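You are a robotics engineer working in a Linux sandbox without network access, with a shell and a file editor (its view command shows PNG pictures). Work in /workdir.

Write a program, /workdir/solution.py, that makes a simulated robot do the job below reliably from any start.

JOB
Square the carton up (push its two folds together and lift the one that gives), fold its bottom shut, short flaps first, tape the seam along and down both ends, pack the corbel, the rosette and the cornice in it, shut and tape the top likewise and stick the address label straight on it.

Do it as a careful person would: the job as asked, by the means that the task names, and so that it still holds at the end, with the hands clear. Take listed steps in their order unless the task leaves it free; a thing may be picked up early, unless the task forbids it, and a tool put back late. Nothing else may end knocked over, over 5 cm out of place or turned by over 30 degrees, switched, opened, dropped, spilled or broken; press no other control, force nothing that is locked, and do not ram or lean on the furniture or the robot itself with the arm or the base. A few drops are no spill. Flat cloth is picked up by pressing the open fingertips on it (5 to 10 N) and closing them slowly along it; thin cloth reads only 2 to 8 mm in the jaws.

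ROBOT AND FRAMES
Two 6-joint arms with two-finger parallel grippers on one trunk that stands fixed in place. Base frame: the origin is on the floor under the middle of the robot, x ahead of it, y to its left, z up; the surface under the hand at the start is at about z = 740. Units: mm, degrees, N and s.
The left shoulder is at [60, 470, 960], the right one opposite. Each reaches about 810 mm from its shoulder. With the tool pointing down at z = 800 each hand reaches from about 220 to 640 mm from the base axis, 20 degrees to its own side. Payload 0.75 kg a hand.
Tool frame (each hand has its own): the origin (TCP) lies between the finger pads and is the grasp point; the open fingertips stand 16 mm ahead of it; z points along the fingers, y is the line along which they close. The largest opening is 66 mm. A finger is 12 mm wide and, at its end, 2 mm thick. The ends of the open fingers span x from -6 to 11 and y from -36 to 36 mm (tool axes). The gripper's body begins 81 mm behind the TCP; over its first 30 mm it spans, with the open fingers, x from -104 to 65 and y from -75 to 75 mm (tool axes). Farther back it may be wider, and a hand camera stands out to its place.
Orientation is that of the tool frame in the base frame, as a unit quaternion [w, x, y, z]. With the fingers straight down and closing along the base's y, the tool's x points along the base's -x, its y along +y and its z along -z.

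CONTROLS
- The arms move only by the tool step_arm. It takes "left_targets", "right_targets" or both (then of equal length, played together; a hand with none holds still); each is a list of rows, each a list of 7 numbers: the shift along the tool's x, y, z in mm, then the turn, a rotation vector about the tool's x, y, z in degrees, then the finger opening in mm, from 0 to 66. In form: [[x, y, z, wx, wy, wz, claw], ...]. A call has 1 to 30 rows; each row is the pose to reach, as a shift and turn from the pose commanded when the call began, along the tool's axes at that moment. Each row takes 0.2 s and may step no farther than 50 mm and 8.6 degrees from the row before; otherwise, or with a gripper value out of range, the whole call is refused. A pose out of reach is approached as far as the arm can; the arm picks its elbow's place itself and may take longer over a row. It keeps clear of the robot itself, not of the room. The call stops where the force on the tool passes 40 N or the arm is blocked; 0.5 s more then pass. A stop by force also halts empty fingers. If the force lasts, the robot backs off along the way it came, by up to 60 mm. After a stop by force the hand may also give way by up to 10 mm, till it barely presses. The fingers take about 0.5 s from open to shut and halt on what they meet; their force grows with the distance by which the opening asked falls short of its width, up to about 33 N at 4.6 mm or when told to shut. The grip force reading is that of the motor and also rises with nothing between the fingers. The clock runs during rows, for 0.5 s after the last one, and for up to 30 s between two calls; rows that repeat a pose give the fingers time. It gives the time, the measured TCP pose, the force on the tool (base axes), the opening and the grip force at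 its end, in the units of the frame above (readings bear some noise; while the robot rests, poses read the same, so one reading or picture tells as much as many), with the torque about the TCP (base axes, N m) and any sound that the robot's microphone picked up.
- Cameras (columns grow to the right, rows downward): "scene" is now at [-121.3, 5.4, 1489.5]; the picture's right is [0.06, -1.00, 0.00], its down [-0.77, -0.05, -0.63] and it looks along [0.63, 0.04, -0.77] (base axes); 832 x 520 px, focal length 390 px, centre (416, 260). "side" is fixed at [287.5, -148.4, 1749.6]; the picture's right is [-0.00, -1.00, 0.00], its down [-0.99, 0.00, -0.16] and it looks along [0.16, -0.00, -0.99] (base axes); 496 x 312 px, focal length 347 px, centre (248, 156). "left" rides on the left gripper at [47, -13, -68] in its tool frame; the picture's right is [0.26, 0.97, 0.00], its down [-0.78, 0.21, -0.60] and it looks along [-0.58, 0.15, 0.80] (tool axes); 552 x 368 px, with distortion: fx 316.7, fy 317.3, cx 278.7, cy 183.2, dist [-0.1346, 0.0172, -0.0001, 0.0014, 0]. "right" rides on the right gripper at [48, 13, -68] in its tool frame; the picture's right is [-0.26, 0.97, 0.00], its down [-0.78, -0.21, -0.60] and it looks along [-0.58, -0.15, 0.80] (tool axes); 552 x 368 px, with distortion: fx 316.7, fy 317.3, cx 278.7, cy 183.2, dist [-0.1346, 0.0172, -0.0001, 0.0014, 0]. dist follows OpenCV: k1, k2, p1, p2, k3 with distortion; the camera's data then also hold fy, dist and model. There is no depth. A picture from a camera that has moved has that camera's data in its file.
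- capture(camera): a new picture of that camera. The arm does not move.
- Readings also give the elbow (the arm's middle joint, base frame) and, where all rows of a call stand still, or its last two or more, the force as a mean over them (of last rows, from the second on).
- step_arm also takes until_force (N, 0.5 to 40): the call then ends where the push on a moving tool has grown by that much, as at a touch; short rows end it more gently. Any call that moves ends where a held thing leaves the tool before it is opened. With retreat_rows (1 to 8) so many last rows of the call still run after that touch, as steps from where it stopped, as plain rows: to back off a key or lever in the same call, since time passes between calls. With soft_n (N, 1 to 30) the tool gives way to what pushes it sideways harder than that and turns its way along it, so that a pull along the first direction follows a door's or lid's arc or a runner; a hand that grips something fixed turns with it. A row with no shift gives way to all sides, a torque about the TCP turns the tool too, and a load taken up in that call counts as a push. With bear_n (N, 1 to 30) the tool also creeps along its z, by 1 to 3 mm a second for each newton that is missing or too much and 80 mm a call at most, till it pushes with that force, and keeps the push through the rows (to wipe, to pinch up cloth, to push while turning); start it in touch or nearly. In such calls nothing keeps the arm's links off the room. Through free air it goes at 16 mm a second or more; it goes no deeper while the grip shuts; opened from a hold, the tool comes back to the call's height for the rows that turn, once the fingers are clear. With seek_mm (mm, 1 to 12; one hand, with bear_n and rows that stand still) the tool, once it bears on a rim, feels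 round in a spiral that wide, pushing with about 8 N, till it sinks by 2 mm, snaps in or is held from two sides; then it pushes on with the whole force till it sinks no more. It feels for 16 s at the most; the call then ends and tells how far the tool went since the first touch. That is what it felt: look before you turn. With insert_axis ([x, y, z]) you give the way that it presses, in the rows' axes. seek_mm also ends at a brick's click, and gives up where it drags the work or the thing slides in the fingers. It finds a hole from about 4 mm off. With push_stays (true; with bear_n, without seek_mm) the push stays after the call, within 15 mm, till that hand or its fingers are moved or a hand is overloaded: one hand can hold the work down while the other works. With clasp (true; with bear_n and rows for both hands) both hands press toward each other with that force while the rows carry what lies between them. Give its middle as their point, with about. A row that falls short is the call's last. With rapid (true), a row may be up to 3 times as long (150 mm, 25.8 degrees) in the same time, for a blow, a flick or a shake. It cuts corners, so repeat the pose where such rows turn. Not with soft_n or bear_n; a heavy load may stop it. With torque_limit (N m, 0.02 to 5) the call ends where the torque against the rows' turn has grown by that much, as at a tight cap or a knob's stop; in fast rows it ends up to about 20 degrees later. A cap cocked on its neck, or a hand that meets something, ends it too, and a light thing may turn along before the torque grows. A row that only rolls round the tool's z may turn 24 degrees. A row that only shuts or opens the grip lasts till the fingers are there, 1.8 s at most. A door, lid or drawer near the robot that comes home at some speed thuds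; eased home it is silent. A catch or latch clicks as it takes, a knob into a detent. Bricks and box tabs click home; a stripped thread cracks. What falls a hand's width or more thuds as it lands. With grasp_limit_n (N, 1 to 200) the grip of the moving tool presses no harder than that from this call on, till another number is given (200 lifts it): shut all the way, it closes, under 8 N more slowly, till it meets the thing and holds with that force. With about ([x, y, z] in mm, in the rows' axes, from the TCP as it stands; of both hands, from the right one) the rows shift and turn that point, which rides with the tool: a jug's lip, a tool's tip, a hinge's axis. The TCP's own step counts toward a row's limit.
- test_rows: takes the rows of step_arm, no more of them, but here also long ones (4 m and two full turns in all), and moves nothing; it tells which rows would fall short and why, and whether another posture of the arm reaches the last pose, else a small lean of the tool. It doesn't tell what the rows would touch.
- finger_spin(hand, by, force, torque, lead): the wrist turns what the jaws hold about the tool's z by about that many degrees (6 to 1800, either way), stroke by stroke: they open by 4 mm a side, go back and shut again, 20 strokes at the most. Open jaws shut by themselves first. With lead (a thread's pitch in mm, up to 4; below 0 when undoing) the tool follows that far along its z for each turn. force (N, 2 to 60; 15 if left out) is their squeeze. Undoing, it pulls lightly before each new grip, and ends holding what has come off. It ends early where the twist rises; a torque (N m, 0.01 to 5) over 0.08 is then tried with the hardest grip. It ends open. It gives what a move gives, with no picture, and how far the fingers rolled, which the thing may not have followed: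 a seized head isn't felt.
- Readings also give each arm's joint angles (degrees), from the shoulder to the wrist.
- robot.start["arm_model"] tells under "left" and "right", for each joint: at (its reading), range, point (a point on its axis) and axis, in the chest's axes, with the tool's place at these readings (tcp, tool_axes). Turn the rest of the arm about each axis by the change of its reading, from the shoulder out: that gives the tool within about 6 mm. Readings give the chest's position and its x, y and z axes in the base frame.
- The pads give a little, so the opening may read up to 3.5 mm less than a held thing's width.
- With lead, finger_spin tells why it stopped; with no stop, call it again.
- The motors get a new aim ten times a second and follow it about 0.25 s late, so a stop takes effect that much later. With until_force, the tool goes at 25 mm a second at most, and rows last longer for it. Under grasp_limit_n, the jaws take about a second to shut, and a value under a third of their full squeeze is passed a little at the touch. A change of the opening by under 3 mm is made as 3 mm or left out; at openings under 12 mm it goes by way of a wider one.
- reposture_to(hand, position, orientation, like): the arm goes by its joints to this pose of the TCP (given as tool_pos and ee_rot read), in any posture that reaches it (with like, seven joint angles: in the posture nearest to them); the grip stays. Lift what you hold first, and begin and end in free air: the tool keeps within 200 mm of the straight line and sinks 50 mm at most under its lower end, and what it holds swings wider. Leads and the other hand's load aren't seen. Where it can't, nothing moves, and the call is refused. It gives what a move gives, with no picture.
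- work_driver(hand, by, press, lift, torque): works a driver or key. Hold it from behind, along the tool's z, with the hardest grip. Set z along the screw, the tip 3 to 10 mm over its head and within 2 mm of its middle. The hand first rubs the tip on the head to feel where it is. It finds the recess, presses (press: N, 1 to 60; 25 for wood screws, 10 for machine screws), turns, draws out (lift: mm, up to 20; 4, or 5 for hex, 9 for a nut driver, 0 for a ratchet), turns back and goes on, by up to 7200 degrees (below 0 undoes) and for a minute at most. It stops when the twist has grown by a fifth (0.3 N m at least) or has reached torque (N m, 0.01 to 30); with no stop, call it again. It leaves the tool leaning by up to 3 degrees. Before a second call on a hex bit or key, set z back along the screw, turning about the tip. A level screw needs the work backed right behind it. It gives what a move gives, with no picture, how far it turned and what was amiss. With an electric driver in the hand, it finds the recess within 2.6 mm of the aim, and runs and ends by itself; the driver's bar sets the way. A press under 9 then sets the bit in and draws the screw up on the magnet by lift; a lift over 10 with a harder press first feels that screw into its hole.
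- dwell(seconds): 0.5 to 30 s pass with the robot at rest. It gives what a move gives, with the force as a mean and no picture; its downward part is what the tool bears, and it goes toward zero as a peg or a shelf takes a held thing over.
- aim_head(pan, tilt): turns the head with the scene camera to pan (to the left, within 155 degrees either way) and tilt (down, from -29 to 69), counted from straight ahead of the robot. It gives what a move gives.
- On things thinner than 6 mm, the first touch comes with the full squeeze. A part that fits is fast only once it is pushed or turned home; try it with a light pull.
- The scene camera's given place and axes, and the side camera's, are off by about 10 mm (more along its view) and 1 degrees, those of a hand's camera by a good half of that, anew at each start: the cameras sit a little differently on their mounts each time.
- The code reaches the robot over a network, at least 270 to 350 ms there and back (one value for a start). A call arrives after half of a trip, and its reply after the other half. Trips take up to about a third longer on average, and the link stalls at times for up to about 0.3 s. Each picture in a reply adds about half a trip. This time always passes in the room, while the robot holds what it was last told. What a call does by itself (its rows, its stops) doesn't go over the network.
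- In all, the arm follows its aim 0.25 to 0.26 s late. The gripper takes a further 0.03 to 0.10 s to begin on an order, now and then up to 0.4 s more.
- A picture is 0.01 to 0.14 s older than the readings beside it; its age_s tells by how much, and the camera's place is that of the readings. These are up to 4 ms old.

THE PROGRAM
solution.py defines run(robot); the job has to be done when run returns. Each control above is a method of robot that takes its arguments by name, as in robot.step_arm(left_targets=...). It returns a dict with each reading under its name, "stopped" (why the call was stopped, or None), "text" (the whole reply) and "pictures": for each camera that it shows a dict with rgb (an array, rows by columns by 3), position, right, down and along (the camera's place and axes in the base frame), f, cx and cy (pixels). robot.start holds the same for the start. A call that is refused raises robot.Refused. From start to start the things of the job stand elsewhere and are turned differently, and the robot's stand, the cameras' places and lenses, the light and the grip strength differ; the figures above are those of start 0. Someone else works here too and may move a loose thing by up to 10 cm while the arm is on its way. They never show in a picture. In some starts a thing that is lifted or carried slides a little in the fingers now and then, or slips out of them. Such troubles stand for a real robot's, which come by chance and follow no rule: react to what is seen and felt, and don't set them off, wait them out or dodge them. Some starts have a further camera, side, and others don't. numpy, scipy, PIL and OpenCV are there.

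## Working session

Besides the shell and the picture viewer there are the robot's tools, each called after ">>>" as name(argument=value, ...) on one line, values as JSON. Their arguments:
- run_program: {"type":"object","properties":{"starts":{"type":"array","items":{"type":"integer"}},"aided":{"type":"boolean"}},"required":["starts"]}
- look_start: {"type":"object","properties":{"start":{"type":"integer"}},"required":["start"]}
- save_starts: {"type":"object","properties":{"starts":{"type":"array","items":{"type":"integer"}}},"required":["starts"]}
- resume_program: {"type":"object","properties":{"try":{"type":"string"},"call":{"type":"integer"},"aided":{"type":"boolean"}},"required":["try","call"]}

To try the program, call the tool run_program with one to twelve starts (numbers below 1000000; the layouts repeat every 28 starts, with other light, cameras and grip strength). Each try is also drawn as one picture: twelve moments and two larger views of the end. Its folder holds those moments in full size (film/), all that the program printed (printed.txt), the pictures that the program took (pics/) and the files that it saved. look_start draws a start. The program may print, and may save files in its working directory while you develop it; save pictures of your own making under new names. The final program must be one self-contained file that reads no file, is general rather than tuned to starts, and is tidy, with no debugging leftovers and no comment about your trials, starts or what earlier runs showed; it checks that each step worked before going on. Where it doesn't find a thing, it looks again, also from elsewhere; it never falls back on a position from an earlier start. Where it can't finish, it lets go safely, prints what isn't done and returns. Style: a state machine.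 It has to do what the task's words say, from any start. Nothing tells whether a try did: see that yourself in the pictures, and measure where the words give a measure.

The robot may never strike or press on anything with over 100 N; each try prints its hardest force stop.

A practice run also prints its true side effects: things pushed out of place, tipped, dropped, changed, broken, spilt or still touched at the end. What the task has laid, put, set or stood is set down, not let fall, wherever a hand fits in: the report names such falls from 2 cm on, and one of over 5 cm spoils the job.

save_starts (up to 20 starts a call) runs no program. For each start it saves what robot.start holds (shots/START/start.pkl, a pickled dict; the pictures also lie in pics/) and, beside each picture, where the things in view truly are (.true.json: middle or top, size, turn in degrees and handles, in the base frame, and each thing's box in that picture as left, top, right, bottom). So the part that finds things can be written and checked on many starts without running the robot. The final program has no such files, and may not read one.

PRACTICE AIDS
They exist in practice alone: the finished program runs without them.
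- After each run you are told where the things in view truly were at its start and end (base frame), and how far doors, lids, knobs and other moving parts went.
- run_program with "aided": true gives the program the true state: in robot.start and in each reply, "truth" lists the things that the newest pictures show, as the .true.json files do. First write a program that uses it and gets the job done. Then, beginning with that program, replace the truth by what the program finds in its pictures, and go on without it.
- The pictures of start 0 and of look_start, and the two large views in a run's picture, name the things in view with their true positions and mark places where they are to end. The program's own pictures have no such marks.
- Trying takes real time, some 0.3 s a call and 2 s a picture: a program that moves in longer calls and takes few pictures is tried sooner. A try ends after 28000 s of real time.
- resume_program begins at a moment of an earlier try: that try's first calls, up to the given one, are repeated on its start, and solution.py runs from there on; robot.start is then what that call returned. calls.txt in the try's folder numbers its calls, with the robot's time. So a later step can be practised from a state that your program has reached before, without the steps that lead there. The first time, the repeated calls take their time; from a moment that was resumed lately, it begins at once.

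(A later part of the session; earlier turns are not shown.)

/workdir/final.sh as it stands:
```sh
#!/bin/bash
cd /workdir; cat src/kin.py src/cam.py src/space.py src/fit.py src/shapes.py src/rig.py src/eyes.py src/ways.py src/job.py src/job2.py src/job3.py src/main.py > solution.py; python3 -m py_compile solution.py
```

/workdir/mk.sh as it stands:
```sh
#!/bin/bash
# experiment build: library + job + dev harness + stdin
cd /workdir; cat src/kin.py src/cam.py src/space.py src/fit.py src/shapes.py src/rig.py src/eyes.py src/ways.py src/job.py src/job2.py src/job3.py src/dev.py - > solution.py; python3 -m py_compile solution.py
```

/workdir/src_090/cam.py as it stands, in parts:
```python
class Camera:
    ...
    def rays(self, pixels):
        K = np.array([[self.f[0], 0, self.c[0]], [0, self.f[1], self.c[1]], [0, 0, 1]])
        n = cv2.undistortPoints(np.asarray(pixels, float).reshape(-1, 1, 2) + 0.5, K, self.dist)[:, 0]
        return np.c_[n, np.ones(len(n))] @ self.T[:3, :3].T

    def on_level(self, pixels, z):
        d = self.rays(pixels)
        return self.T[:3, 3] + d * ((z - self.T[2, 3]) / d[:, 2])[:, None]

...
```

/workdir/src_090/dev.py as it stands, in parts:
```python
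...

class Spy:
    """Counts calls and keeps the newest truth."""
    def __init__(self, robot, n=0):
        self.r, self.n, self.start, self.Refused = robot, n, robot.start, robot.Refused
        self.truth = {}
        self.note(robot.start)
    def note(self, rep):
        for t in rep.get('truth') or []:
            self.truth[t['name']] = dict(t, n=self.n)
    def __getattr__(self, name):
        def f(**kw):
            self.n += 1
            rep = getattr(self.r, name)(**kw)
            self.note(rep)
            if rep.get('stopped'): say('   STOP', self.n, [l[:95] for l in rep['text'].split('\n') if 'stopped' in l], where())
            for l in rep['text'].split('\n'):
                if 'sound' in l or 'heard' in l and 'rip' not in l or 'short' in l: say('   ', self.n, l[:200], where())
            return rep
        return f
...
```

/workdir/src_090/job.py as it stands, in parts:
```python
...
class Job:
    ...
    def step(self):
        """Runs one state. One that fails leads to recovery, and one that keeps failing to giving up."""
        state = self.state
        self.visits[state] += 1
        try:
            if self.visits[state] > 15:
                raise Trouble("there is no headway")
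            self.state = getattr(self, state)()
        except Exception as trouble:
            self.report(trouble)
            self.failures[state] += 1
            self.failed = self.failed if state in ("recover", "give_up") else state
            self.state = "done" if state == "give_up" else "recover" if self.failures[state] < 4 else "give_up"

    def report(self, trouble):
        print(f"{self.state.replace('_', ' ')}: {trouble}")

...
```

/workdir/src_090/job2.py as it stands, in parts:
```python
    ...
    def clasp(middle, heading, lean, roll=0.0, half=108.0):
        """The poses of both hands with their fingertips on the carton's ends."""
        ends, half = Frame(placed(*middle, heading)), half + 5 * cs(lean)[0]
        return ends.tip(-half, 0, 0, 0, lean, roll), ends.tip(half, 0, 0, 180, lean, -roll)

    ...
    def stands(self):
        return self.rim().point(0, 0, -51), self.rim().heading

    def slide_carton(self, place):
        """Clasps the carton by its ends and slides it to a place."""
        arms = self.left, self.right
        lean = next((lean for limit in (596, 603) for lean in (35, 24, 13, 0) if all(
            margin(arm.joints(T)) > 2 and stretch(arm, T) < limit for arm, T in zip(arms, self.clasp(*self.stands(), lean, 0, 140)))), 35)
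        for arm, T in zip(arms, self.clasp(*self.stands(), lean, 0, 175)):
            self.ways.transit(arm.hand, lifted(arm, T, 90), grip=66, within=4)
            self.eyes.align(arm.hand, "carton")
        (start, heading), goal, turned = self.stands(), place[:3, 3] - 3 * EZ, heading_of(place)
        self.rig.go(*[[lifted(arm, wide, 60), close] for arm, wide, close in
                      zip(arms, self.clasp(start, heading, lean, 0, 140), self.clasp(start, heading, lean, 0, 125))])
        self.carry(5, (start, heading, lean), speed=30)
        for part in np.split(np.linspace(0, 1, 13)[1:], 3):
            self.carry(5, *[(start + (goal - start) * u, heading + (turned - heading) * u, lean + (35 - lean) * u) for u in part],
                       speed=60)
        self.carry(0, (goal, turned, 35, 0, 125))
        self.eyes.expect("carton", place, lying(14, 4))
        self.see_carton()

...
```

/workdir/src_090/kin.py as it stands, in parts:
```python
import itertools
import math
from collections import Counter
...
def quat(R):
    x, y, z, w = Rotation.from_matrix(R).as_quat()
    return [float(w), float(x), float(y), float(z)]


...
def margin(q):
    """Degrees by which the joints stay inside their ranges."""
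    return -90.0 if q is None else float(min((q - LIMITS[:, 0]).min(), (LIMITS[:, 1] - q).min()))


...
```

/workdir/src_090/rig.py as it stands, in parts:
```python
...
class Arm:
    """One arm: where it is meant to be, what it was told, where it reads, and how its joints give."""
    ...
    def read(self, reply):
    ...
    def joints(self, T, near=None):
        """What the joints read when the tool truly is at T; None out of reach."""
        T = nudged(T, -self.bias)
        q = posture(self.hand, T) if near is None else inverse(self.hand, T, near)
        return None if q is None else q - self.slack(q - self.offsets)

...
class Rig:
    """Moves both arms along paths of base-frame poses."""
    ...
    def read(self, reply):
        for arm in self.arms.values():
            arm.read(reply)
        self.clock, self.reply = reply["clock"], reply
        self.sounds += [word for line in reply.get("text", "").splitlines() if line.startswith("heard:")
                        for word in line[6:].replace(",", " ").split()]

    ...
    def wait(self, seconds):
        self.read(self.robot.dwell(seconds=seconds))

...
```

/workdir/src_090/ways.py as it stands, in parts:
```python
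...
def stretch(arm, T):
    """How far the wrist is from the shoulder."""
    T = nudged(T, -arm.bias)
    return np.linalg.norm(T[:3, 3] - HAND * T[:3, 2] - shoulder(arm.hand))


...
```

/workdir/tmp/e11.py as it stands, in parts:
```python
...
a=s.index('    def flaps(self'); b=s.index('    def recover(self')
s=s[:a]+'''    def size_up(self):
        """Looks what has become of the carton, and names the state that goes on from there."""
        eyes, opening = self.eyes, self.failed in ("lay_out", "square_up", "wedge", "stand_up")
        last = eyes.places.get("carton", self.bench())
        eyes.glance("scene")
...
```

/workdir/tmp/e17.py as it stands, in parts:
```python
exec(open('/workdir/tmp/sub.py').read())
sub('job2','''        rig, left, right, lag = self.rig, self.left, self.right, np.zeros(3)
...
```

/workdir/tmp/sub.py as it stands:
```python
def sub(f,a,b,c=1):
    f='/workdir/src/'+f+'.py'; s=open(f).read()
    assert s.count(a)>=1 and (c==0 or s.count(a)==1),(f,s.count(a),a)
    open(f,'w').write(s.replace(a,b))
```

```bash
cd /workdir; cat > tmp/lint.py <<'E'
import ast, builtins, re, collections
s=open('/workdir/solution.py').read(); t=ast.parse(s)
loads=collections.Counter(); stores=set()
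for n in ast.walk(t):
    if isinstance(n,ast.Name):
        (loads.update([n.id]) if isinstance(n.ctx,ast.Load) else stores.add(n.id))
    elif isinstance(n,ast.Attribute) and isinstance(n.ctx,ast.Load): loads.update(['.'+n.attr])
    elif isinstance(n,(ast.FunctionDef,ast.ClassDef)): stores.add(n.name)
    elif isinstance(n,ast.arg): stores.add(n.arg)
    elif isinstance(n,ast.alias): stores.add((n.asname or n.name).split('.')[0])
    elif isinstance(n,ast.ExceptHandler) and n.name: stores.add(n.name)
print('undefined',[k for k in loads if k[0]!='.' and k not in stores and not hasattr(builtins,k)])
print('unused',[k for k in stores if not loads[k] and not loads['.'+k] and f'"{k}"' not in s])
attrs={n.attr for n in ast.walk(t) if isinstance(n,ast.Attribute) and isinstance(n.ctx,ast.Store)}
print('unused attrs',[a for a in attrs if not loads['.'+a]])
for f in ast.walk(t):
    if isinstance(f,ast.FunctionDef):
        used={n.id for n in ast.walk(f) if isinstance(n,ast.Name) and isinstance(n.ctx,ast.Load)}
        un=[a.arg for a in f.args.args if a.arg not in used and a.arg!='self']+[n.id for n in ast.walk(f) if isinstance(n,ast.Name) and isinstance(n.ctx,ast.Store) and n.id not in used and n.id!='_']
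        if un: print(f.name,un)
print('long',[i+1 for i,l in enumerate(s.split('\n')) if len(l)>135])
E
python3 tmp/lint.py; cat src/rig.py
```

```text
undefined []
unused ['_', '__init__', 'wait', 'quat', 'on_level']
unused attrs ['moment', 'force', 'clock', 'squeeze']
long [2138]


SAG = vec(0.0, 1.8, 1.2, 2.5, 1.8, 0.0)
FRICTION = vec(0.12, 0.55, 0.55, 0.25, 0.3, 0.2)
FLEX = vec(0.0, 0.0, 0.6, 5.2, 2.4, 0.0)
STIFFNESS = np.radians(vec(75.0, 130.0, 160.0, 30.0, 60.0, 20.0))


class Trouble(Exception):
    """A step did not work."""


class Arm:
    """One arm: where it is meant to be, what it was told, where it reads, and how its joints give."""

    def __init__(self, hand):
        self.hand = hand
        self.play, self.run, self.nudge = np.zeros(6), np.zeros(6), np.zeros(6)
        self.give = np.c_[SAG, FRICTION, np.zeros((6, 2))]
        self.doubt = np.array([np.diag([(0.3 * s) ** 2, (0.5 * f) ** 2, (0.4 * s) ** 2, 0.04])
                               for s, f in zip(SAG, FRICTION)])
        self.grip, self.load, self.push, self.point = 66.0, 0.0, np.zeros(3), np.zeros(3)
        self.offsets, self.bias, self.cargo = np.zeros(6), np.zeros(6), np.zeros((0, 3))
        self.reading = self.at = self.told = self.want = self.q = self.q_want = None
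        self.force = self.moment = self.opening = self.squeeze = None

    def read(self, reply):
        h = self.hand
        self.reading = pose(reply[h + "_tool_pos"], from_quat(reply[h + "_ee_rot"]))
        self.q = np.delete(np.array(reply[h + "_joint angles"], float), 2)
        q = inverse(h, self.reading, self.q)
        if q is not None and np.abs(q - self.q).max() < 1.0:
            self.q = q
        self.at = self.pose_at(self.q) @ inv(forward(h, self.q)[0]) @ self.reading
        self.force, self.moment = np.array(reply[h + "_ft_force"]), np.array(reply[h + "_moment"])
        self.opening, self.squeeze = reply[h + "_opening"], reply[h + "_grasp_force"]

    def correct(self, offsets, bias):
        """Takes a new estimate of how far the joints are off their readings, and the tool beyond that."""
        before = self.pose_at(self.q), self.pose_at(self.q_want)
        self.offsets, self.bias = offsets, bias
        self.at = self.pose_at(self.q) @ inv(before[0]) @ self.at
        self.want = self.pose_at(self.q_want) @ inv(before[1]) @ self.want

    def slack(self, q):
        """By how much the joints' true angles differ from their readings."""
        return self.offsets - FLEX * jacobian(self.hand, q)[2]

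    def pose_at(self, q):
        """The true pose of the tool when the joints read q."""
        return nudged(forward(self.hand, q + self.slack(q))[0], self.bias)

    def joints(self, T, near=None):
        """What the joints read when the tool truly is at T; None out of reach."""
        T = nudged(T, -self.bias)
        q = posture(self.hand, T) if near is None else inverse(self.hand, T, near)
        return None if q is None else q - self.slack(q - self.offsets)

    def follow(self, path, q):
        """The least margin from the joints' limits and from a straight wrist along a path, and the angles on it."""
        least, angles = 180.0, [q]
        for T in path:
            q = None if q is None else self.joints(T, q)
            if q is None or np.abs(q - angles[-1]).max() > 60 or q[4] * angles[-1][4] < 0:
                return -90.0, angles
            least = min(least, margin(q), abs(q[4]) - 10.0)
            angles.append(q)
        return least, angles

    def rest_here(self, told=None):
        self.told, self.want, self.q_want = self.reading if told is None else told, self.at, self.q.copy()
        self.play[:] = self.run[:] = 0
        self.keep_order()
        self.doubt[:, 3, 3] += (FRICTION + 0.1) ** 2

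    def terms(self, q):
        lever = -jacobian(self.hand, q)[2]
        return np.c_[lever, -self.play, lever * self.load, np.ones(6)]

    def lead(self, q):
        """By how much each joint's command has to differ from its angle."""
        return self.push @ jacobian(self.hand, q, self.point)[:3] / STIFFNESS - (self.terms(q) * self.give).sum(1)

    def keep_order(self, change=0.0):
        q = inverse(self.hand, self.told, self.q_want)
        if q is not None:
            self.nudge = np.clip(q + change - self.q_want - self.lead(self.q_want), -3, 3)

    def check(self, path):
        q = self.q_want
        for T in path:
            q = self.joints(T, q)
            if margin(q) < 0:
                raise Trouble(f"the {self.hand} hand cannot reach {np.round(tip_of(T))}")

    def order(self, T):
        """The command that makes the soft joints come to rest at T."""
        q = self.joints(T, self.q_want)
        dq = q - self.q_want
        self.play = np.clip(self.play + dq / 0.2, -1, 1)
        self.run = np.where(dq * self.run >= 0, self.run + dq, dq)
        self.nudge *= math.exp(-np.abs(dq[:3]).max() / 1.5 - np.abs(dq[3:]).max() / 4.0)
        self.want, self.q_want = T, q
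        return forward(self.hand, q + self.lead(q) + self.nudge)[0]

    def learn(self):
        """After a move through free air: a Kalman step on each joint's sag and friction."""
        q = inverse(self.hand, self.told, self.q)
        if q is None:
            return
        for j, x in enumerate(self.terms(self.q_want)):
            if abs(self.run[j]) > 1.0:
                P = self.doubt[j]
                P[3, 3] += 0.01
                gain = P @ x / (x @ P @ x + (0.03 if j < 3 else 0.1))
                self.give[j] += gain * np.clip(self.q[j] - q[j] - x @ self.give[j], -1.5, 1.5)
                P -= np.outer(gain, x @ P)
        self.give[:, 1] = np.clip(self.give[:, 1], 0.3 * FRICTION, 2.5 * FRICTION)
        self.run[:] = 0
        self.keep_order()

    def bound(self):
        """At rest in free air no joint lies farther than its friction from where its load puts it; the rest is sag."""
        q = inverse(self.hand, self.told, self.q)
        if q is not None:
            off, band = self.q - q - np.delete(self.terms(self.q_want) * self.give, 1, 1).sum(1), self.give[:, 1] + 0.1
            self.give[:, 3] += np.clip(off - np.clip(off, -band, band), -1.5, 1.5)
            self.keep_order()

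    def trim(self):
        """Changes the command by the distance between the wanted and the read pose."""
        error = self.q_want - self.q
        error[np.abs(error) < 0.08] = 0
        play = np.where((error * self.play > 0.5 * np.abs(error)) | (error == 0), self.play, 0.7 * np.sign(error))
        change = 0.9 * error + self.give[:, 1] * (play - self.play)
        self.play = play
        self.keep_order(change)


class Rig:
    """Moves both arms along paths of base-frame poses."""

    def __init__(self, robot):
        self.robot = robot
        self.left, self.right = Arm("left"), Arm("right")
        self.arms = {"left": self.left, "right": self.right}
        self.clock, self.reply, self.sounds = 0.0, None, []
        self.read(robot.start)
        for arm in self.arms.values():
            arm.rest_here()

    def read(self, reply):
        for arm in self.arms.values():
            arm.read(reply)
        self.clock, self.reply = reply["clock"], reply
        self.sounds += [word for line in reply.get("text", "").splitlines() if line.startswith("heard:")
                        for word in line[6:].replace(",", " ").split()]

    def other(self, hand):
        return self.right if hand == "left" else self.left

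    def look(self, camera):
        return Camera(self.robot.capture(camera=camera)["pictures"][camera])

    def wait(self, seconds):
        self.read(self.robot.dwell(seconds=seconds))

    def move(self, left=None, right=None, speed=150.0, grips=None, hold=0, may_stop=False, **options):
        """Runs through the poses given for each hand (lists of equal length). If it may stop, it tells why it did."""
        paths = {h: [p] if isinstance(p, np.ndarray) else list(p)
                 for h, p in (("left", left), ("right", right)) if p is not None}
        for h, g in (grips or {}).items():
            self.arms[h].grip = g
        step, twist = min(speed * 0.2, 36.0), min(max(speed * 0.045, 2.0), 6.0)
        rows = {h: [] for h in paths}
        for k in range(max(len(p) for p in paths.values())):
            legs = {h: (p[min(k, len(p)) - 1] if k else self.arms[h].want, p[min(k, len(p) - 1)])
                    for h, p in paths.items()}
            n = max(1, math.ceil(max(max(d / step, a / twist) for d, a in (gap(*leg) for leg in legs.values()))))
            for h, leg in legs.items():
                rows[h] += [blend(*leg, (i + 1) / n) for i in range(n)]
        for h in rows:
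            self.arms[h].check(rows[h])
            rows[h] += rows[h][-1:] * hold
        count, hitches = len(next(iter(rows.values()))), 0
        while count:
            wants, done = {h: arm.want for h, arm in self.arms.items()}, math.ceil(count / math.ceil(count / 28))
            stop = self.send({h: r[:done] for h, r in rows.items()}, options)
            if stop and self.harmless(stop) and hitches < 2 and not may_stop:
                done = int(np.argmin([sum(sum(gap(r[k], self.arms[h].at)) for h, r in rows.items()) for k in range(done)]))
                rows, hitches = {h: rows.get(h, [wants[h]] * count) for h in SIDE}, hitches + 1
            elif stop and may_stop:
                return stop
            elif stop:
                raise Trouble(f"a move was stopped ({stop.split(';')[0]})")
            rows, count = {h: r[done:] for h, r in rows.items()}, count - done
        return None

    def harmless(self, stop):
        """Whether a stop only tells of a row that fell short, or of a pinch that eased in a hand that carries nothing."""
        return stop == "out of reach" or "left the tool" in stop and not any(
            arm.load for h, arm in self.arms.items() if h + " hand" in stop)

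    def send(self, rows, options):
        orders = {h: [self.arms[h].order(T) for T in r] for h, r in rows.items()}
        jumps = [gap(self.arms[h].told, o[0]) for h, o in orders.items()]
        extra = math.ceil(max(max(d / 48.0, a / 8.3) for d, a in jumps)) - 1
        targets = {}
        for h, o in orders.items():
            arm = self.arms[h]
            o[:0] = [blend(arm.told, o[0], (i + 1) / (extra + 1)) for i in range(extra)]
            steps = [inv(arm.told) @ T for T in o]
            targets[h + "_targets"] = [[*D[:3, 3].tolist(), *rotvec(D[:3, :3]).tolist(), float(arm.grip)] for D in steps]
        self.read(self.robot.step_arm(**targets, **options))
        stop = self.reply["stopped"]
        for h, o in orders.items():
            arm = self.arms[h]
            if h + " hand out of reach" in self.reply["text"]:
                stop = stop or "out of reach"
                arm.rest_here(forward(h, arm.q + arm.lead(arm.q))[0])
            elif not self.reply["stopped"]:
                arm.told = o[-1]
            elif stop and "row's line" in self.reply["text"]:
                line = [blend(A, B, s) for A, B in zip([arm.told] + o, o) for s in np.linspace(0, 1, 6)]
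                arm.rest_here(min(line, key=lambda T: np.dot(gap(T, arm.reading), (1.0, 0.5))))
            else:
                arm.rest_here()
        if stop and "now the measured one" in self.reply["text"]:
            for arm in self.arms.values():
                arm.rest_here()
        return stop

    def settle(self, *hands, within=1.5, rounds=3):
        """Trims the commands till the hands read where they are meant to be."""
        for _ in range(rounds):
            off = [h for h in hands if np.dot(gap(self.arms[h].at, self.arms[h].want), (1.0, 1.0)) > within + 0.5]
            if not off:
                return
            for h in off:
                self.arms[h].trim()
            self.send({h: [self.arms[h].want] * 2 for h in off}, {})

    def go(self, left=None, right=None, within=1.5, **options):
        """A move through free air that ends where it is meant to."""
        self.move(left, right, **options)
        hands = [h for h, p in (("left", left), ("right", right)) if p is not None]
        for h in hands:
            self.arms[h].learn()
        self.settle(*hands, within=within)

    def touch(self, hand, T, push, reach=12.0):
        """Goes to T and on along the push till the tool stops following; then it bears there with that push."""
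        arm, way = self.arms[hand], unit(push)
        arm.push = np.asarray(push, float)
        for beyond in np.arange(0.0, reach + 0.1, 3.0):
            if self.move(**{hand: shifted(T, beyond * way)}, speed=40, hold=1, may_stop=True):
                return True
            lag = (arm.want[:3, 3] - arm.at[:3, 3]) @ way
            if lag > 1.5:
                play = arm.play.copy()
                arm.order(shifted(arm.want, -lag * way))
                arm.play = play
                self.move(**{hand: arm.want}, may_stop=True)
                return True
        return False

    def press(self, hand, T, force):
        """Feels for the surface under the fingertips at about T, and bears down on it."""
        arm = self.arms[hand]
        self.touch(hand, raised(T, 3), -6 * EZ, 15)
        for push in (force, 0.75 * force, 0.5 * force):
            arm.push = -push * EZ
            if not self.move(**{hand: arm.want}, hold=1, may_stop=True):
                return

    def drag(self, paths, force):
        """Bears down at the first pose of each hand's path and slides along the rest, following the surface."""
        for hand, path in paths.items():
            self.press(hand, path[0], force)
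        for k in range(0, len(path) - 1, 4):
            legs = {h: [raised(T, self.arms[h].at[2, 3] - p[k][2, 3]) for T in p[k + 1:k + 5]] for h, p in paths.items()}
            for h, leg in legs.items():
                self.arms[h].push = force * (0.3 * unit((leg[-1] - paths[h][k])[:3, 3] * (1, 1, 0) + 1e-6) - EZ)
            if self.move(**legs, speed=50, may_stop=True):
                force *= 0.75
        for hand in paths:
            self.arms[hand].push = np.zeros(3)

    def fingers(self, hand, opening, **options):
        self.arms[hand].grip = opening
        self.read(self.robot.step_arm(**{hand + "_targets": [[0.0] * 6 + [float(opening)]] * 2}, **options))
        stop, wants = self.reply["stopped"], (self.left.want, self.right.want)
        if stop and "now the measured one" in self.reply["text"]:
            for arm in self.arms.values():
                arm.rest_here()
            if self.harmless(stop):
                self.move(*wants, hold=1)
        return self.arms[hand].opening
```

```bash
cd /workdir; for v in 081 083 085; do echo "#### $v"; sed -n '/def stick_label/,/def /p' src_$v/job3.py | grep -v '^$' | tail -14; done; ls -d runs/08[1-5]* | wc -l; grep -l "dab_label\|stick_label" runs/0[78]*/log.txt | wc -l; for d in runs/0[78]*; do [ -f $d/calls.txt ] || echo nocalls $d $(tail -1 $d/trace.txt 2>/dev/null| cut -c1-80); done
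```

```text
#### 081
    def stick_label(self):
        """Lays the label down from its far end, holds it there to free the fingers, and dabs it on all over."""
        rig, left, right = self.rig, self.left, self.right
        def laying(angle, up=0.0):
#### 083
    def stick_label(self):
        """Lays the label down from its far end, holds it there to free the fingers, and dabs it on all over."""
        rig, left, right = self.rig, self.left, self.right
        def laying(angle, up=0.0):
#### 085
    def stick_label(self):
        """Lays the label down from its far end, holds it there to free the fingers, and dabs it on all over."""
        rig, left, right = self.rig, self.left, self.right
        def laying(angle, up=0.0):
38
21
nocalls runs/085_start39 871 stick_label:2231 r w(-73 -32 10) e(4 -1 0) P(0 0 0) F(6 -9 3) o14
nocalls runs/087_start49 722 stick_label:2296 r w(-73 -32 10) e(5 0 -1) P(0 0 0) F(4 -5 2) o14
```

```bash
cd /workdir; for d in runs/08[357]_start*; do grep -q "dab_label" $d/log.txt && echo $d $(sed -n '/^== .* stick_label/,/^== .* dab_label/p' $d/log.txt | grep "label ok" | head -1 | cut -c1-110); done; ls runs/087_start49/ov_07* runs/085_start39/ov_08[5-9]*; ls runs/087_start49/pics | tail -3; cat tmp/pm.py
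```

```text
runs/085_start28
runs/085_start29
runs/085_start30
runs/085_start31
runs/085_start34
runs/085_start35
runs/085_start37
runs/087_start36 926 s label ok q0.95 n63 at(354 -165 847) h-131 tw(-1 -7 0 0 0 0) err(-6 2 7) -1
runs/087_start40 639 s label ok q0.96 n72 at(352 -158 843) h-130 tw(5 -5 1 0 0 0) err(-1 5 3) -0
runs/087_start43 1231 s label ok q0.96 n55 at(366 -162 843) h-130 tw(8 -3 1 0 0 0) err(5 5 3) -1
runs/087_start45 700 s label ok q0.68 n41 at(360 -155 844) h-130 tw(6 -6 1 0 0 1) err(-2 -6 4) 0
runs/087_start47 669 s label ok q0.93 n70 at(354 -159 844) h-130 tw(3 -5 1 0 0 1) err(-4 1 4) 0
runs/087_start48 680 s label ok q0.97 n73 at(347 -150 845) h-131 tw(2 0 0 0 0 0) err(-5 3 5) -0
runs/087_start50 749 s label ok q0.97 n67 at(376 -163 846) h-132 tw(4 0 0 0 0 0) err(-6 -2 6) -0
runs/087_start51 634 s label ok q0.95 n60 at(356 -155 843) h-130 tw(4 -1 1 0 0 1) err(0 5 3) 0
runs/085_start39/ov_0850_right.jpg
runs/085_start39/ov_0854_right.jpg
runs/085_start39/ov_0863_scene.jpg
runs/087_start49/ov_0703_right.jpg
runs/087_start49/ov_0713_scene.jpg
runs/087_start49/ov_0718_scene.jpg
760_scene.png
765_scene.json
765_scene.png
from PIL import Image
import sys, numpy as np
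# pm.py files... : montage, hand pictures turned, scene cropped
ims=[]
for f in sys.argv[1:]:
    im=Image.open(f).convert('RGB'); im=Image.fromarray((255*(np.asarray(im)/255.)**(0.6 if f.endswith('png') else 1)).astype(np.uint8))
    ims.append(im.crop((350,170,650,400)).resize((480,368)) if 'scene' in f else im.rotate(180))
rows=[ims[i:i+3] for i in range(0,len(ims),3)]
M=Image.new('RGB',(max(sum(i.width for i in r) for r in rows),368*len(rows)))
for j,r in enumerate(rows):
    x=0
    for im in r: M.paste(im,(x,368*j)); x+=im.width
M.save('/workdir/tmp/m.png')
```

```bash
cd /workdir; f=""; for k in 40 45 47 48 50; do n=$(grep "stick_label.*op1" runs/087_start$k/trace.txt | head -1 | cut -d' ' -f1); f="$f $(ls runs/087_start$k/ov_$(printf %04d $((n-2)))_scene.jpg)"; done; python3 tmp/pm.py runs/087_start49/ov_0718_scene.jpg $f
```

```text
(no output)
```

View /workdir/tmp/m.png

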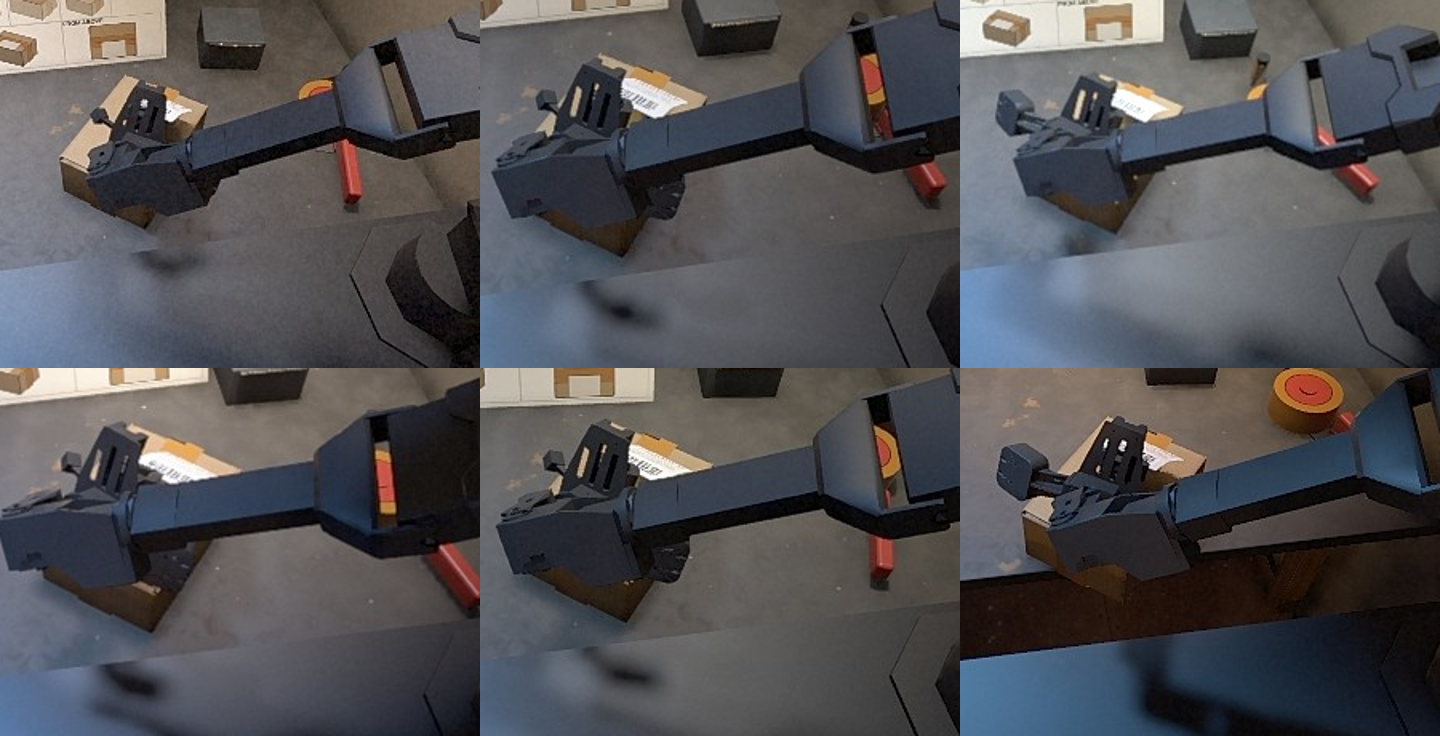

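```bash
cd /workdir; grep -n -A6 "def quat\|def on_level" src/*.py | cut -c1-170; sed -n 2138p solution.py; cat src/eyes.py
```

```text
src/cam.py:30:    def on_level(self, pixels, z):
src/cam.py-31-        d = self.rays(pixels)
src/cam.py-32-        return self.T[:3, 3] + d * ((z - self.T[2, 3]) / d[:, 2])[:, None]
src/cam.py-33-
src/cam.py-34-    def sample(self, points, image=None):
src/cam.py-35-        uv = self.project(points).astype(np.float32)
src/cam.py-36-        return cv2.remap(self.rgb if image is None else image, uv[..., 0], uv[..., 1], cv2.INTER_LINEAR)
--
src/kin.py:80:def quat(R):
src/kin.py-81-    x, y, z, w = Rotation.from_matrix(R).as_quat()
src/kin.py-82-    return [float(w), float(x), float(y), float(z)]
src/kin.py-83-
src/kin.py-84-
src/kin.py-85-def from_quat(q):
src/kin.py-86-    return Rotation.from_quat([q[1], q[2], q[3], q[0]]).as_matrix()
            margin(arm.joints(T)) > 2 and stretch(arm, T) < limit for arm, T in zip(arms, self.clasp(*self.stands(), lean, 0, 140)))), 35)


# How each thing's colour differs from the table's: mean and spread of brightness, red over green, green over blue.
TINTS = {"carton": [((0.35, 0.22, 0.38), (0.5, 0.12, 0.17))], "corbel": [((0.85, -0.05, 0.0), (0.3, 0.13, 0.16))],
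         "rosette": [((0.6, 0.24, 0.04), (0.35, 0.09, 0.13))], "cornice": [((0.3, 0.2, 0.72), (0.55, 0.13, 0.2))],
         "gun": [((-0.35, 1.0, 0.23), (0.6, 0.25, 0.2)), ((-0.05, 0.46, 0.95), (0.6, 0.15, 0.25))],
         "label": [((0.85, 0.03, 0.08), (0.35, 0.15, 0.16))]}
# Each thing's shape, the headings at which its plan is tried, and the turns that the plan does not tell apart.
SOUGHT = {"carton": (FLAT, range(-45, 50, 5), (0,)), "gun": (GUN, range(0, 360, 10), (0,)),
          "cornice": (CORNICE, range(0, 180, 12), (0, 180)), "rosette": (ROSETTE, range(0, 90, 15), (0,)),
          "corbel": (CORBEL, range(0, 180, 12), (0, 180)), "label": (LABEL, range(-135, -40, 10), (0,))}


def lever(d):
    """Turns a twist about one point into the same motion about a point that lies d from it."""
    A = np.eye(6)
    A[:3, 3:] = np.radians(np.cross(np.eye(3), d)).T
    return A


def along(R):
    return np.kron(np.eye(2), R)


def lying(shift, angle, height=0.7):
    """The covariance of a thing that lies level."""
    return np.diag(vec(shift, shift, height, 0.3, 0.3, angle) ** 2)


class Chart:
    """A level of the work area as a view shows it from above, in colours that count from the table's."""

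    STEP = 4.0

    def __init__(self, view, z, blockers):
        self.xs, self.ys = np.arange(-40.0, 800.0, self.STEP), np.arange(-720.0, 300.0, self.STEP)
        self.points = np.stack([*np.meshgrid(self.xs, self.ys, indexing="ij"), np.full((len(self.xs), len(self.ys)), z)], -1)
        camera, eye = view.camera, view.camera.T[:3, 3]
        rays = self.points.reshape(-1, 3) - eye
        clear = (nearest(blockers, eye, rays) > 1) & (rays @ camera.T[:3, 2] > 0.5 * np.linalg.norm(rays, axis=1))
        self.seen = (camera.sample(self.points, view.free) > 0.5) & clear.reshape(self.points.shape[:2])
        tints = camera.sample(self.points, view.log) @ np.float32([[1 / 3, 1, 0], [1 / 3, -1, 1], [1 / 3, 0, -1]])
        x, y = self.points[..., 0], self.points[..., 1]
        table = tints[self.seen & (x > 300) & (x < 660) & (y > -250)]
        table = table if len(table) > 50 else tints.reshape(-1, 3)
        usual = np.median(table[table[:, 2] <= np.percentile(table[:, 2], 40)], axis=0)
        for _ in range(4):
            usual = np.average(table, 0, np.exp(-0.5 * (((table - usual) / (0.4, 0.08, 0.1)) ** 2).sum(1)) + 1e-12)
        self.tints = tints - usual

    def likeness(self, name):
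        return np.max([np.exp(-0.3 * (((self.tints - m) / s) ** 2).sum(-1)) for m, s in TINTS[name]], axis=0)

    def near_edge(self):
        """Where the table begins: a step in brightness all along it, or else under the robot's deck."""
        seen = self.seen[6:] & self.seen[:-6] & (self.ys > -600)
        step = self.tints[6:, :, 0] - self.tints[:-6, :, 0]
        rise = [np.percentile(s[k], 35) if k.sum() > 40 and x < 420 else 0.0 for x, s, k in zip(self.xs[3:], step, seen)]
        return self.xs[3 + np.argmax(np.convolve(rise, np.ones(5), "same"))] if max(rise) > 0.35 else 190.0

    def places(self, name, plans, count, farthest=800.0):
        """Where, and under which of its headings, a plan covers the thing's colour best, with none of it around."""
        like, headings, scores = np.float32((self.likeness(name) - 0.3) * self.seen), list(plans), []
        for patches in plans.values():
            half = int(np.abs(np.vstack(patches)[:, :2]).max() / self.STEP) + 7
            plan = np.zeros((2 * half + 1,) * 2, np.uint8)
            for corners in patches:
                cv2.fillConvexPoly(plan, cv2.convexHull(np.int32(np.rint(corners[:, 1::-1] / self.STEP)) + half), 1)
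            ring = cv2.dilate(plan, np.ones((11, 11), np.uint8)) - cv2.dilate(plan, np.ones((3, 3), np.uint8))
            inside, around_it = [cv2.filter2D(image, -1, np.float32(k / k.sum()), borderType=cv2.BORDER_CONSTANT)
                                 for image, k in ((like, plan), (np.maximum(like, 0), ring))]
            scores.append(inside - 0.8 * around_it)
        best, turned = np.max(scores, axis=0), np.argmax(scores, axis=0)
        best[self.xs > farthest] = -1
        for _ in range(count):
            i, j = np.unravel_index(np.argmax(best), best.shape)
            if best[i, j] > 0.03:
                yield self.xs[i], self.ys[j], headings[turned[i, j]], float(best[i, j])
            best[max(i - 10, 0):i + 11, max(j - 10, 0):j + 11] = -1


class Eyes:
    """One Kalman filter for where the things are and for how far the cameras and hands are off."""

    ERRORS = ("scene", "left", "right", "left joints", "right joints", "glance")
    SLOTS = ERRORS + ("carton", "corbel", "rosette", "cornice", "gun", "label")
    # The ways in which an arm's joints are commonly off together, in degrees.
    OFFSETS = np.array([[-0.65, -0.26, 0.24, 2.2, -0.48, 0], [0.13, -0.13, 0.26, -0.21, -0.95, 0], [0, 0.14, -0.34, 0, -0.11, 0],
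                        [0, 0, 0, 0, 0, 1.8]])

    def __init__(self, rig):
        self.rig, self.places, self.shapes, self.mounts, self.view = rig, {}, {}, {}, None
        self.slot = {name: slice(6 * i, 6 * i + 6) for i, name in enumerate(self.SLOTS)}
        self.errors = {name: np.zeros(6) for name in self.ERRORS}
        self.P = np.eye(6 * len(self.SLOTS))
        self.reset("scene", np.diag(vec(9, 9, 14, 1.0, 1.0, 1.0) ** 2))
        for hand in SIDE:
            self.reset(hand, np.diag(vec(2.4, 2.2, 1.2, 0.6, 0.6, 0.6) ** 2))
            self.reset(hand + " joints", 1.3 * self.OFFSETS.T @ self.OFFSETS + 0.01 * np.eye(6))

    def reset(self, name, covariance):
        k = self.slot[name]
        self.P[k], self.P[:, k] = 0, 0
        self.P[k, k] = covariance

    def expect(self, name, T, covariance, shape=None):
        self.places[name], self.shapes[name] = T, shape or self.shapes[name]
        self.reset(name, covariance)

    def loosen(self, name, covariance):
        self.P[self.slot[name], self.slot[name]] += covariance

    def forget(self, name):
        self.places.pop(name, None)

    def relax(self, hand):
        """Drops the part of a hand's correction that holds only near its last look."""
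        self.rig.arms[hand].correct(self.errors[hand + " joints"], self.errors[hand])

    def calibrate(self, hand, camera):
        """Finds where a hand's camera sits from how it sees the open fingers."""
        arm = self.rig.arms[hand]
        camera.T = inv(arm.reading) @ camera.T
        eye = pose(camera.T[:3, 3])
        fingers = Shape([s.moved(inv(eye)) for s in finger_solids(arm.opening)], DARK, 0.0)
        fit = Fit(View(camera), fingers, eye, np.diag(vec(5, 4, 6, 0.4, 0.4, 0.4) ** 2))
        self.mounts[hand] = shifted(eye @ inv(fit.T) @ camera.T, vec(1.7, -0.8 * SIDE[hand], -4.4))
        return fit.quality > 0.7

    def glance(self, source):
        """Takes a picture and masks the robot in it."""
        camera, arms = self.rig.look(source), self.rig.arms
        hiding = [s for hand, arm in arms.items() if hand != source for s in arm_solids(arm)]
        self.source, self.errors["glance"] = source, np.zeros(6)
        self.reset("glance", np.diag((vec(1.4, 1.4, 1.3, 0.35, 0.35, 0.35) * (1.0 if source in arms else 0.4)) ** 2))
        if source in arms:
            self.relax(source)
            camera.T = arms[source].at @ self.mounts[source]
            hiding += [s.moved(arms[source].at) for s in finger_solids(arms[source].opening, 1.5, 85.0)]
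        self.mounted = camera.T
        self.place_camera(camera)
        self.view = View(camera, hiding)

    def place_camera(self, camera):
        error = self.errors[self.source] + self.errors["glance"]
        if self.source in SIDE:
            arm = self.rig.arms[self.source]
            arm.correct(self.errors[self.source + " joints"], error)
            camera.T = arm.at @ self.mounts[self.source]
        else:
            camera.T = self.mounted @ nudged(np.eye(4), error)

    def sensitivity(self, name):
        """How the twist by which a thing appears off depends on each error."""
        H, p = np.zeros((6, len(self.P))), self.places[name][:3, 3]
        if self.source in SIDE:
            arm = self.rig.arms[self.source]
            A, per_degree = lever(p - arm.at[:3, 3]), np.repeat((math.radians(1000), 1.0), 3)[:, None]
            H[:, self.slot[self.source + " joints"]] = -A @ (per_degree * jacobian(arm.hand, arm.q))
        else:
            A = lever(p - self.view.camera.T[:3, 3]) @ along(self.view.camera.T[:3, :3])
        H[:, self.slot[name]], H[:, self.slot[self.source]], H[:, self.slot["glance"]] = np.eye(6), -A, -A
        return H

    def blockers(self, but=None):
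        others = {name: T for name, T in self.places.items() if name != but}
        fixed = [ROBOT_DECK] + [FEEDER.moved(T) for name, T in others.items() if name == "label" and T[2, 3] < TABLE + 87]
        return fixed + [s for name, T in others.items() for s in self.shapes[name].at(T)]

    def fit(self, name, draws=3000):
        H = self.sensitivity(name)
        spread = H @ self.P @ H.T + np.diag(vec(1, 1, 1, 0.3, 0.3, 0.5) ** 2)
        return Fit(self.view, self.shapes[name], self.places[name], spread, self.blockers(name), draws)

    def take(self, name, fit):
        H, noise = self.sensitivity(name), np.diag(vec(0.8, 0.8, 0.8, 0.4, 0.4, 0.5) ** 2)
        gain = self.P @ H.T @ np.linalg.inv(np.eye(6) + fit.known @ (H @ self.P @ H.T + noise))
        change = gain @ (fit.known + np.linalg.inv(fit.spread)) @ fit.twist
        self.P -= gain @ fit.known @ H @ self.P
        self.P = (self.P + self.P.T) / 2
        for key in self.errors:
            self.errors[key] = self.errors[key] + change[self.slot[key]]
        for key in self.places:
            self.places[key] = nudged(self.places[key], change[self.slot[key]])
        self.place_camera(self.view.camera)

    def spot(self, name, quality=0.48, widely=True):
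        """Whether the last picture shows a thing about where it is expected; its place is then refined."""
        fit, sure = self.fit(name), self.P.copy()
        if widely and fit.quality < 0.7 and fit.count > 5:
            self.loosen(name, lying(9, 4, 1.5))
            wide = self.fit(name, 5000)
            if wide.quality > max(fit.quality + 0.05, quality) and wide.count > fit.count:
                fit = wide
            else:
                self.P = sure
        found = fit.quality > quality and fit.count > 14
        if found:
            self.take(name, fit)
        return found

    def label_shows(self):
        """Whether the last picture shows the label's colour where it is taken to be."""
        place = self.places["label"]
        chart = Chart(self.view, place[2, 3], [])
        inside = chart.seen & (np.abs(apply(inv(place), chart.points)[..., :2]) < (30, 48)).all(-1)
        return inside.any() and chart.likeness("label")[inside].mean() > 0.45

    def look(self, source, *names):
        self.glance(source)
        return [name for name in names if name in self.places and self.spot(name)]

    def align(self, hand, name):
        """Corrects a hand's place by a thing whose own place is known, if its camera shows enough of it."""
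        self.glance(hand)
        return self.spot(name, 0.5, False)

    def search(self, name, foot, farthest=800.0):
        """Looks for a thing all over the last picture, with its origin at the height foot."""
        shape, headings, turns = SOUGHT[name]
        self.forget(name)
        top = foot + 0.75 * max(s.corners[:, 2].max() for s in shape.solids)
        blockers, fits = self.blockers(), []
        plans = {heading: [s.corners for s in shape.at(placed(0, 0, 0, heading))] for heading in headings}
        for x, y, heading, score in Chart(self.view, top, blockers).places(name, plans, 5, farthest):
            for extra in turns:
                fit = Fit(self.view, shape, placed(x, y, foot, heading + extra), lying(7, 7, 8), blockers, 1000)
                fits.append((fit.score + score, fit))
            if max(f.quality for _, f in fits) > 0.7:
                break
        if fits:
            fit = max(fits, key=lambda f: f[0])[1]
            eye, p = self.view.camera.T[:3, 3], fit.T[:3, 3]
            p = eye + (p - eye) * (foot - eye[2]) / (p[2] - eye[2])
            self.expect(name, placed(*p, heading_of(fit.T)), lying(8, 5), shape)
            if self.spot(name, 0.7 if name == "label" else 0.62):
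                return True
        self.forget(name)
        return False

    def recognise(self, name, options):
        """Looks all over the last picture for a thing in each of these poses and shapes; returns the one that fits best."""
        eye, blockers, fits = self.view.camera.T[:3, 3], self.blockers(name), []
        for k, (T, shape) in enumerate(options):
            middle, guesses = T[:3, 3], [T]
            turned = {angle: nudged(T, vec(0, 0, 0, 0, 0, angle)) for angle in range(-80, 91, 10)}
            chart, top = Chart(self.view, middle[2], blockers), max(s.corners[:, 2].max() for s in shape.at(T))
            for lowest in {TABLE - 9, top - 12 if any(s.corners[:, 2].min() > top - 12 for s in shape.at(T)) else TABLE - 9}:
                plans = {angle: [eye - middle + (s.corners - eye) * (middle - eye)[2] / (s.corners - eye)[:, 2:]
                                 for s in shape.at(P) if s.corners[:, 2].min() > lowest] for angle, P in turned.items()}
                guesses += [pose(vec(x, y, middle[2]), turned[angle][:3, :3]) for x, y, angle, _ in chart.places(name, plans, 1)]
            for guess in guesses:
                fit = Fit(self.view, shape, guess, lying(13, 6), blockers)
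                fits.append((Fit(self.view, shape, fit.T, lying(5, 3, 3), blockers, 1000), k))
        fit, k = max(fits, key=lambda f: f[0].score)
        if fit.quality < 0.5 or fit.count < 50:
            return None
        T = options[k][0]
        angle = rotvec(fit.T[:3, :3] @ T[:3, :3].T)[2]
        self.expect(name, nudged(T, vec(*(fit.T - T)[:2, 3], 0, 0, 0, angle)), lying(6, 3), options[k][1])
        self.spot(name)
        return k
```

```bash
cd /workdir; cat > tmp/e18.py <<'E'
exec(open('/workdir/tmp/sub.py').read())
sub('kin','''import itertools
''','''"""Squares a flat carton up, shuts and tapes its bottom, packs three castings, shuts and tapes its top and labels it.

The parts, in order: geometry and the arms' kinematics; cameras; solids and the fitting of their outlines to
pictures; the things' shapes; Rig, which moves the soft arms; Eyes, which knows where things are; Ways, which plans
moves through free air; and Job, the state machine. Units are mm, degrees, N and s.
"""
import itertools
''')
sub('kin','''def quat(R):
    x, y, z, w = Rotation.from_matrix(R).as_quat()
    return [float(w), float(x), float(y), float(z)]


''','')
sub('cam','''    def on_level(self, pixels, z):
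        d = self.rays(pixels)
        return self.T[:3, 3] + d * ((z - self.T[2, 3]) / d[:, 2])[:, None]

''','')
sub('rig','''        self.reading = self.at = self.told = self.want = self.q = self.q_want = None
        self.force = self.moment = self.opening = self.squeeze = None
''','''        self.reading = self.at = self.told = self.want = self.q = self.q_want = self.opening = None
''')
sub('rig','''        self.force, self.moment = np.array(reply[h + "_ft_force"]), np.array(reply[h + "_moment"])
        self.opening, self.squeeze = reply[h + "_opening"], reply[h + "_grasp_force"]
''','''        self.opening = reply[h + "_opening"]
''')
sub('rig','''    def wait(self, seconds):
        self.read(self.robot.dwell(seconds=seconds))

''','')
sub('job','''        self.visits[state] += 1
''','''        self.visits[state] += 1
        print(f"{self.rig.clock:5.0f} s: {state.replace('_', ' ')}")
''')
sub('job','''        print(f"{self.state.replace('_', ' ')}: {trouble}")''','''        print(f"{self.rig.clock:5.0f} s: trouble: {trouble}")''')
sub('job2','''        lean = next((lean for limit in (596, 603) for lean in (35, 24, 13, 0) if all(
            margin(arm.joints(T)) > 2 and stretch(arm, T) < limit for arm, T in zip(arms, self.clasp(*self.stands(), lean, 0, 140)))), 35)
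''','''
        def in_reach(lean, limit):
            poses = self.clasp(*self.stands(), lean, 0, 140)
            return all(margin(arm.joints(T)) > 2 and stretch(arm, T) < limit for arm, T in zip(arms, poses))
        lean = next((lean for limit in (596, 603) for lean in (35, 24, 13, 0) if in_reach(lean, limit)), 35)
''')
sub('dev','''class Spy:''','''def quat(R):
    x, y, z, w = Rotation.from_matrix(R).as_quat()
    return [float(w), float(x), float(y), float(z)]
_read = Arm.read
def read_logged(self, reply):
    _read(self, reply); self.force = np.array(reply[self.hand + "_ft_force"])
Arm.read = read_logged
Rig.wait = lambda self, seconds: self.read(self.robot.dwell(seconds=seconds))

class Spy:''')
E
python3 tmp/e18.py; ./mk.sh <<'E'
E
cd tmp; time (timeout 500 python3 w10.py done 8 2>&1 | tail -5 | cut -c1-250); cd ..; ./final.sh; python3 tmp/lint.py
```

```text
### 8   take rosette left sh 0 a 14 l 50 t 0;21s
undefined []
unused ['__init__', '_']
unused attrs []
long []
real	0m22.406s
user	0m21.867s
sys	0m0.218s
```

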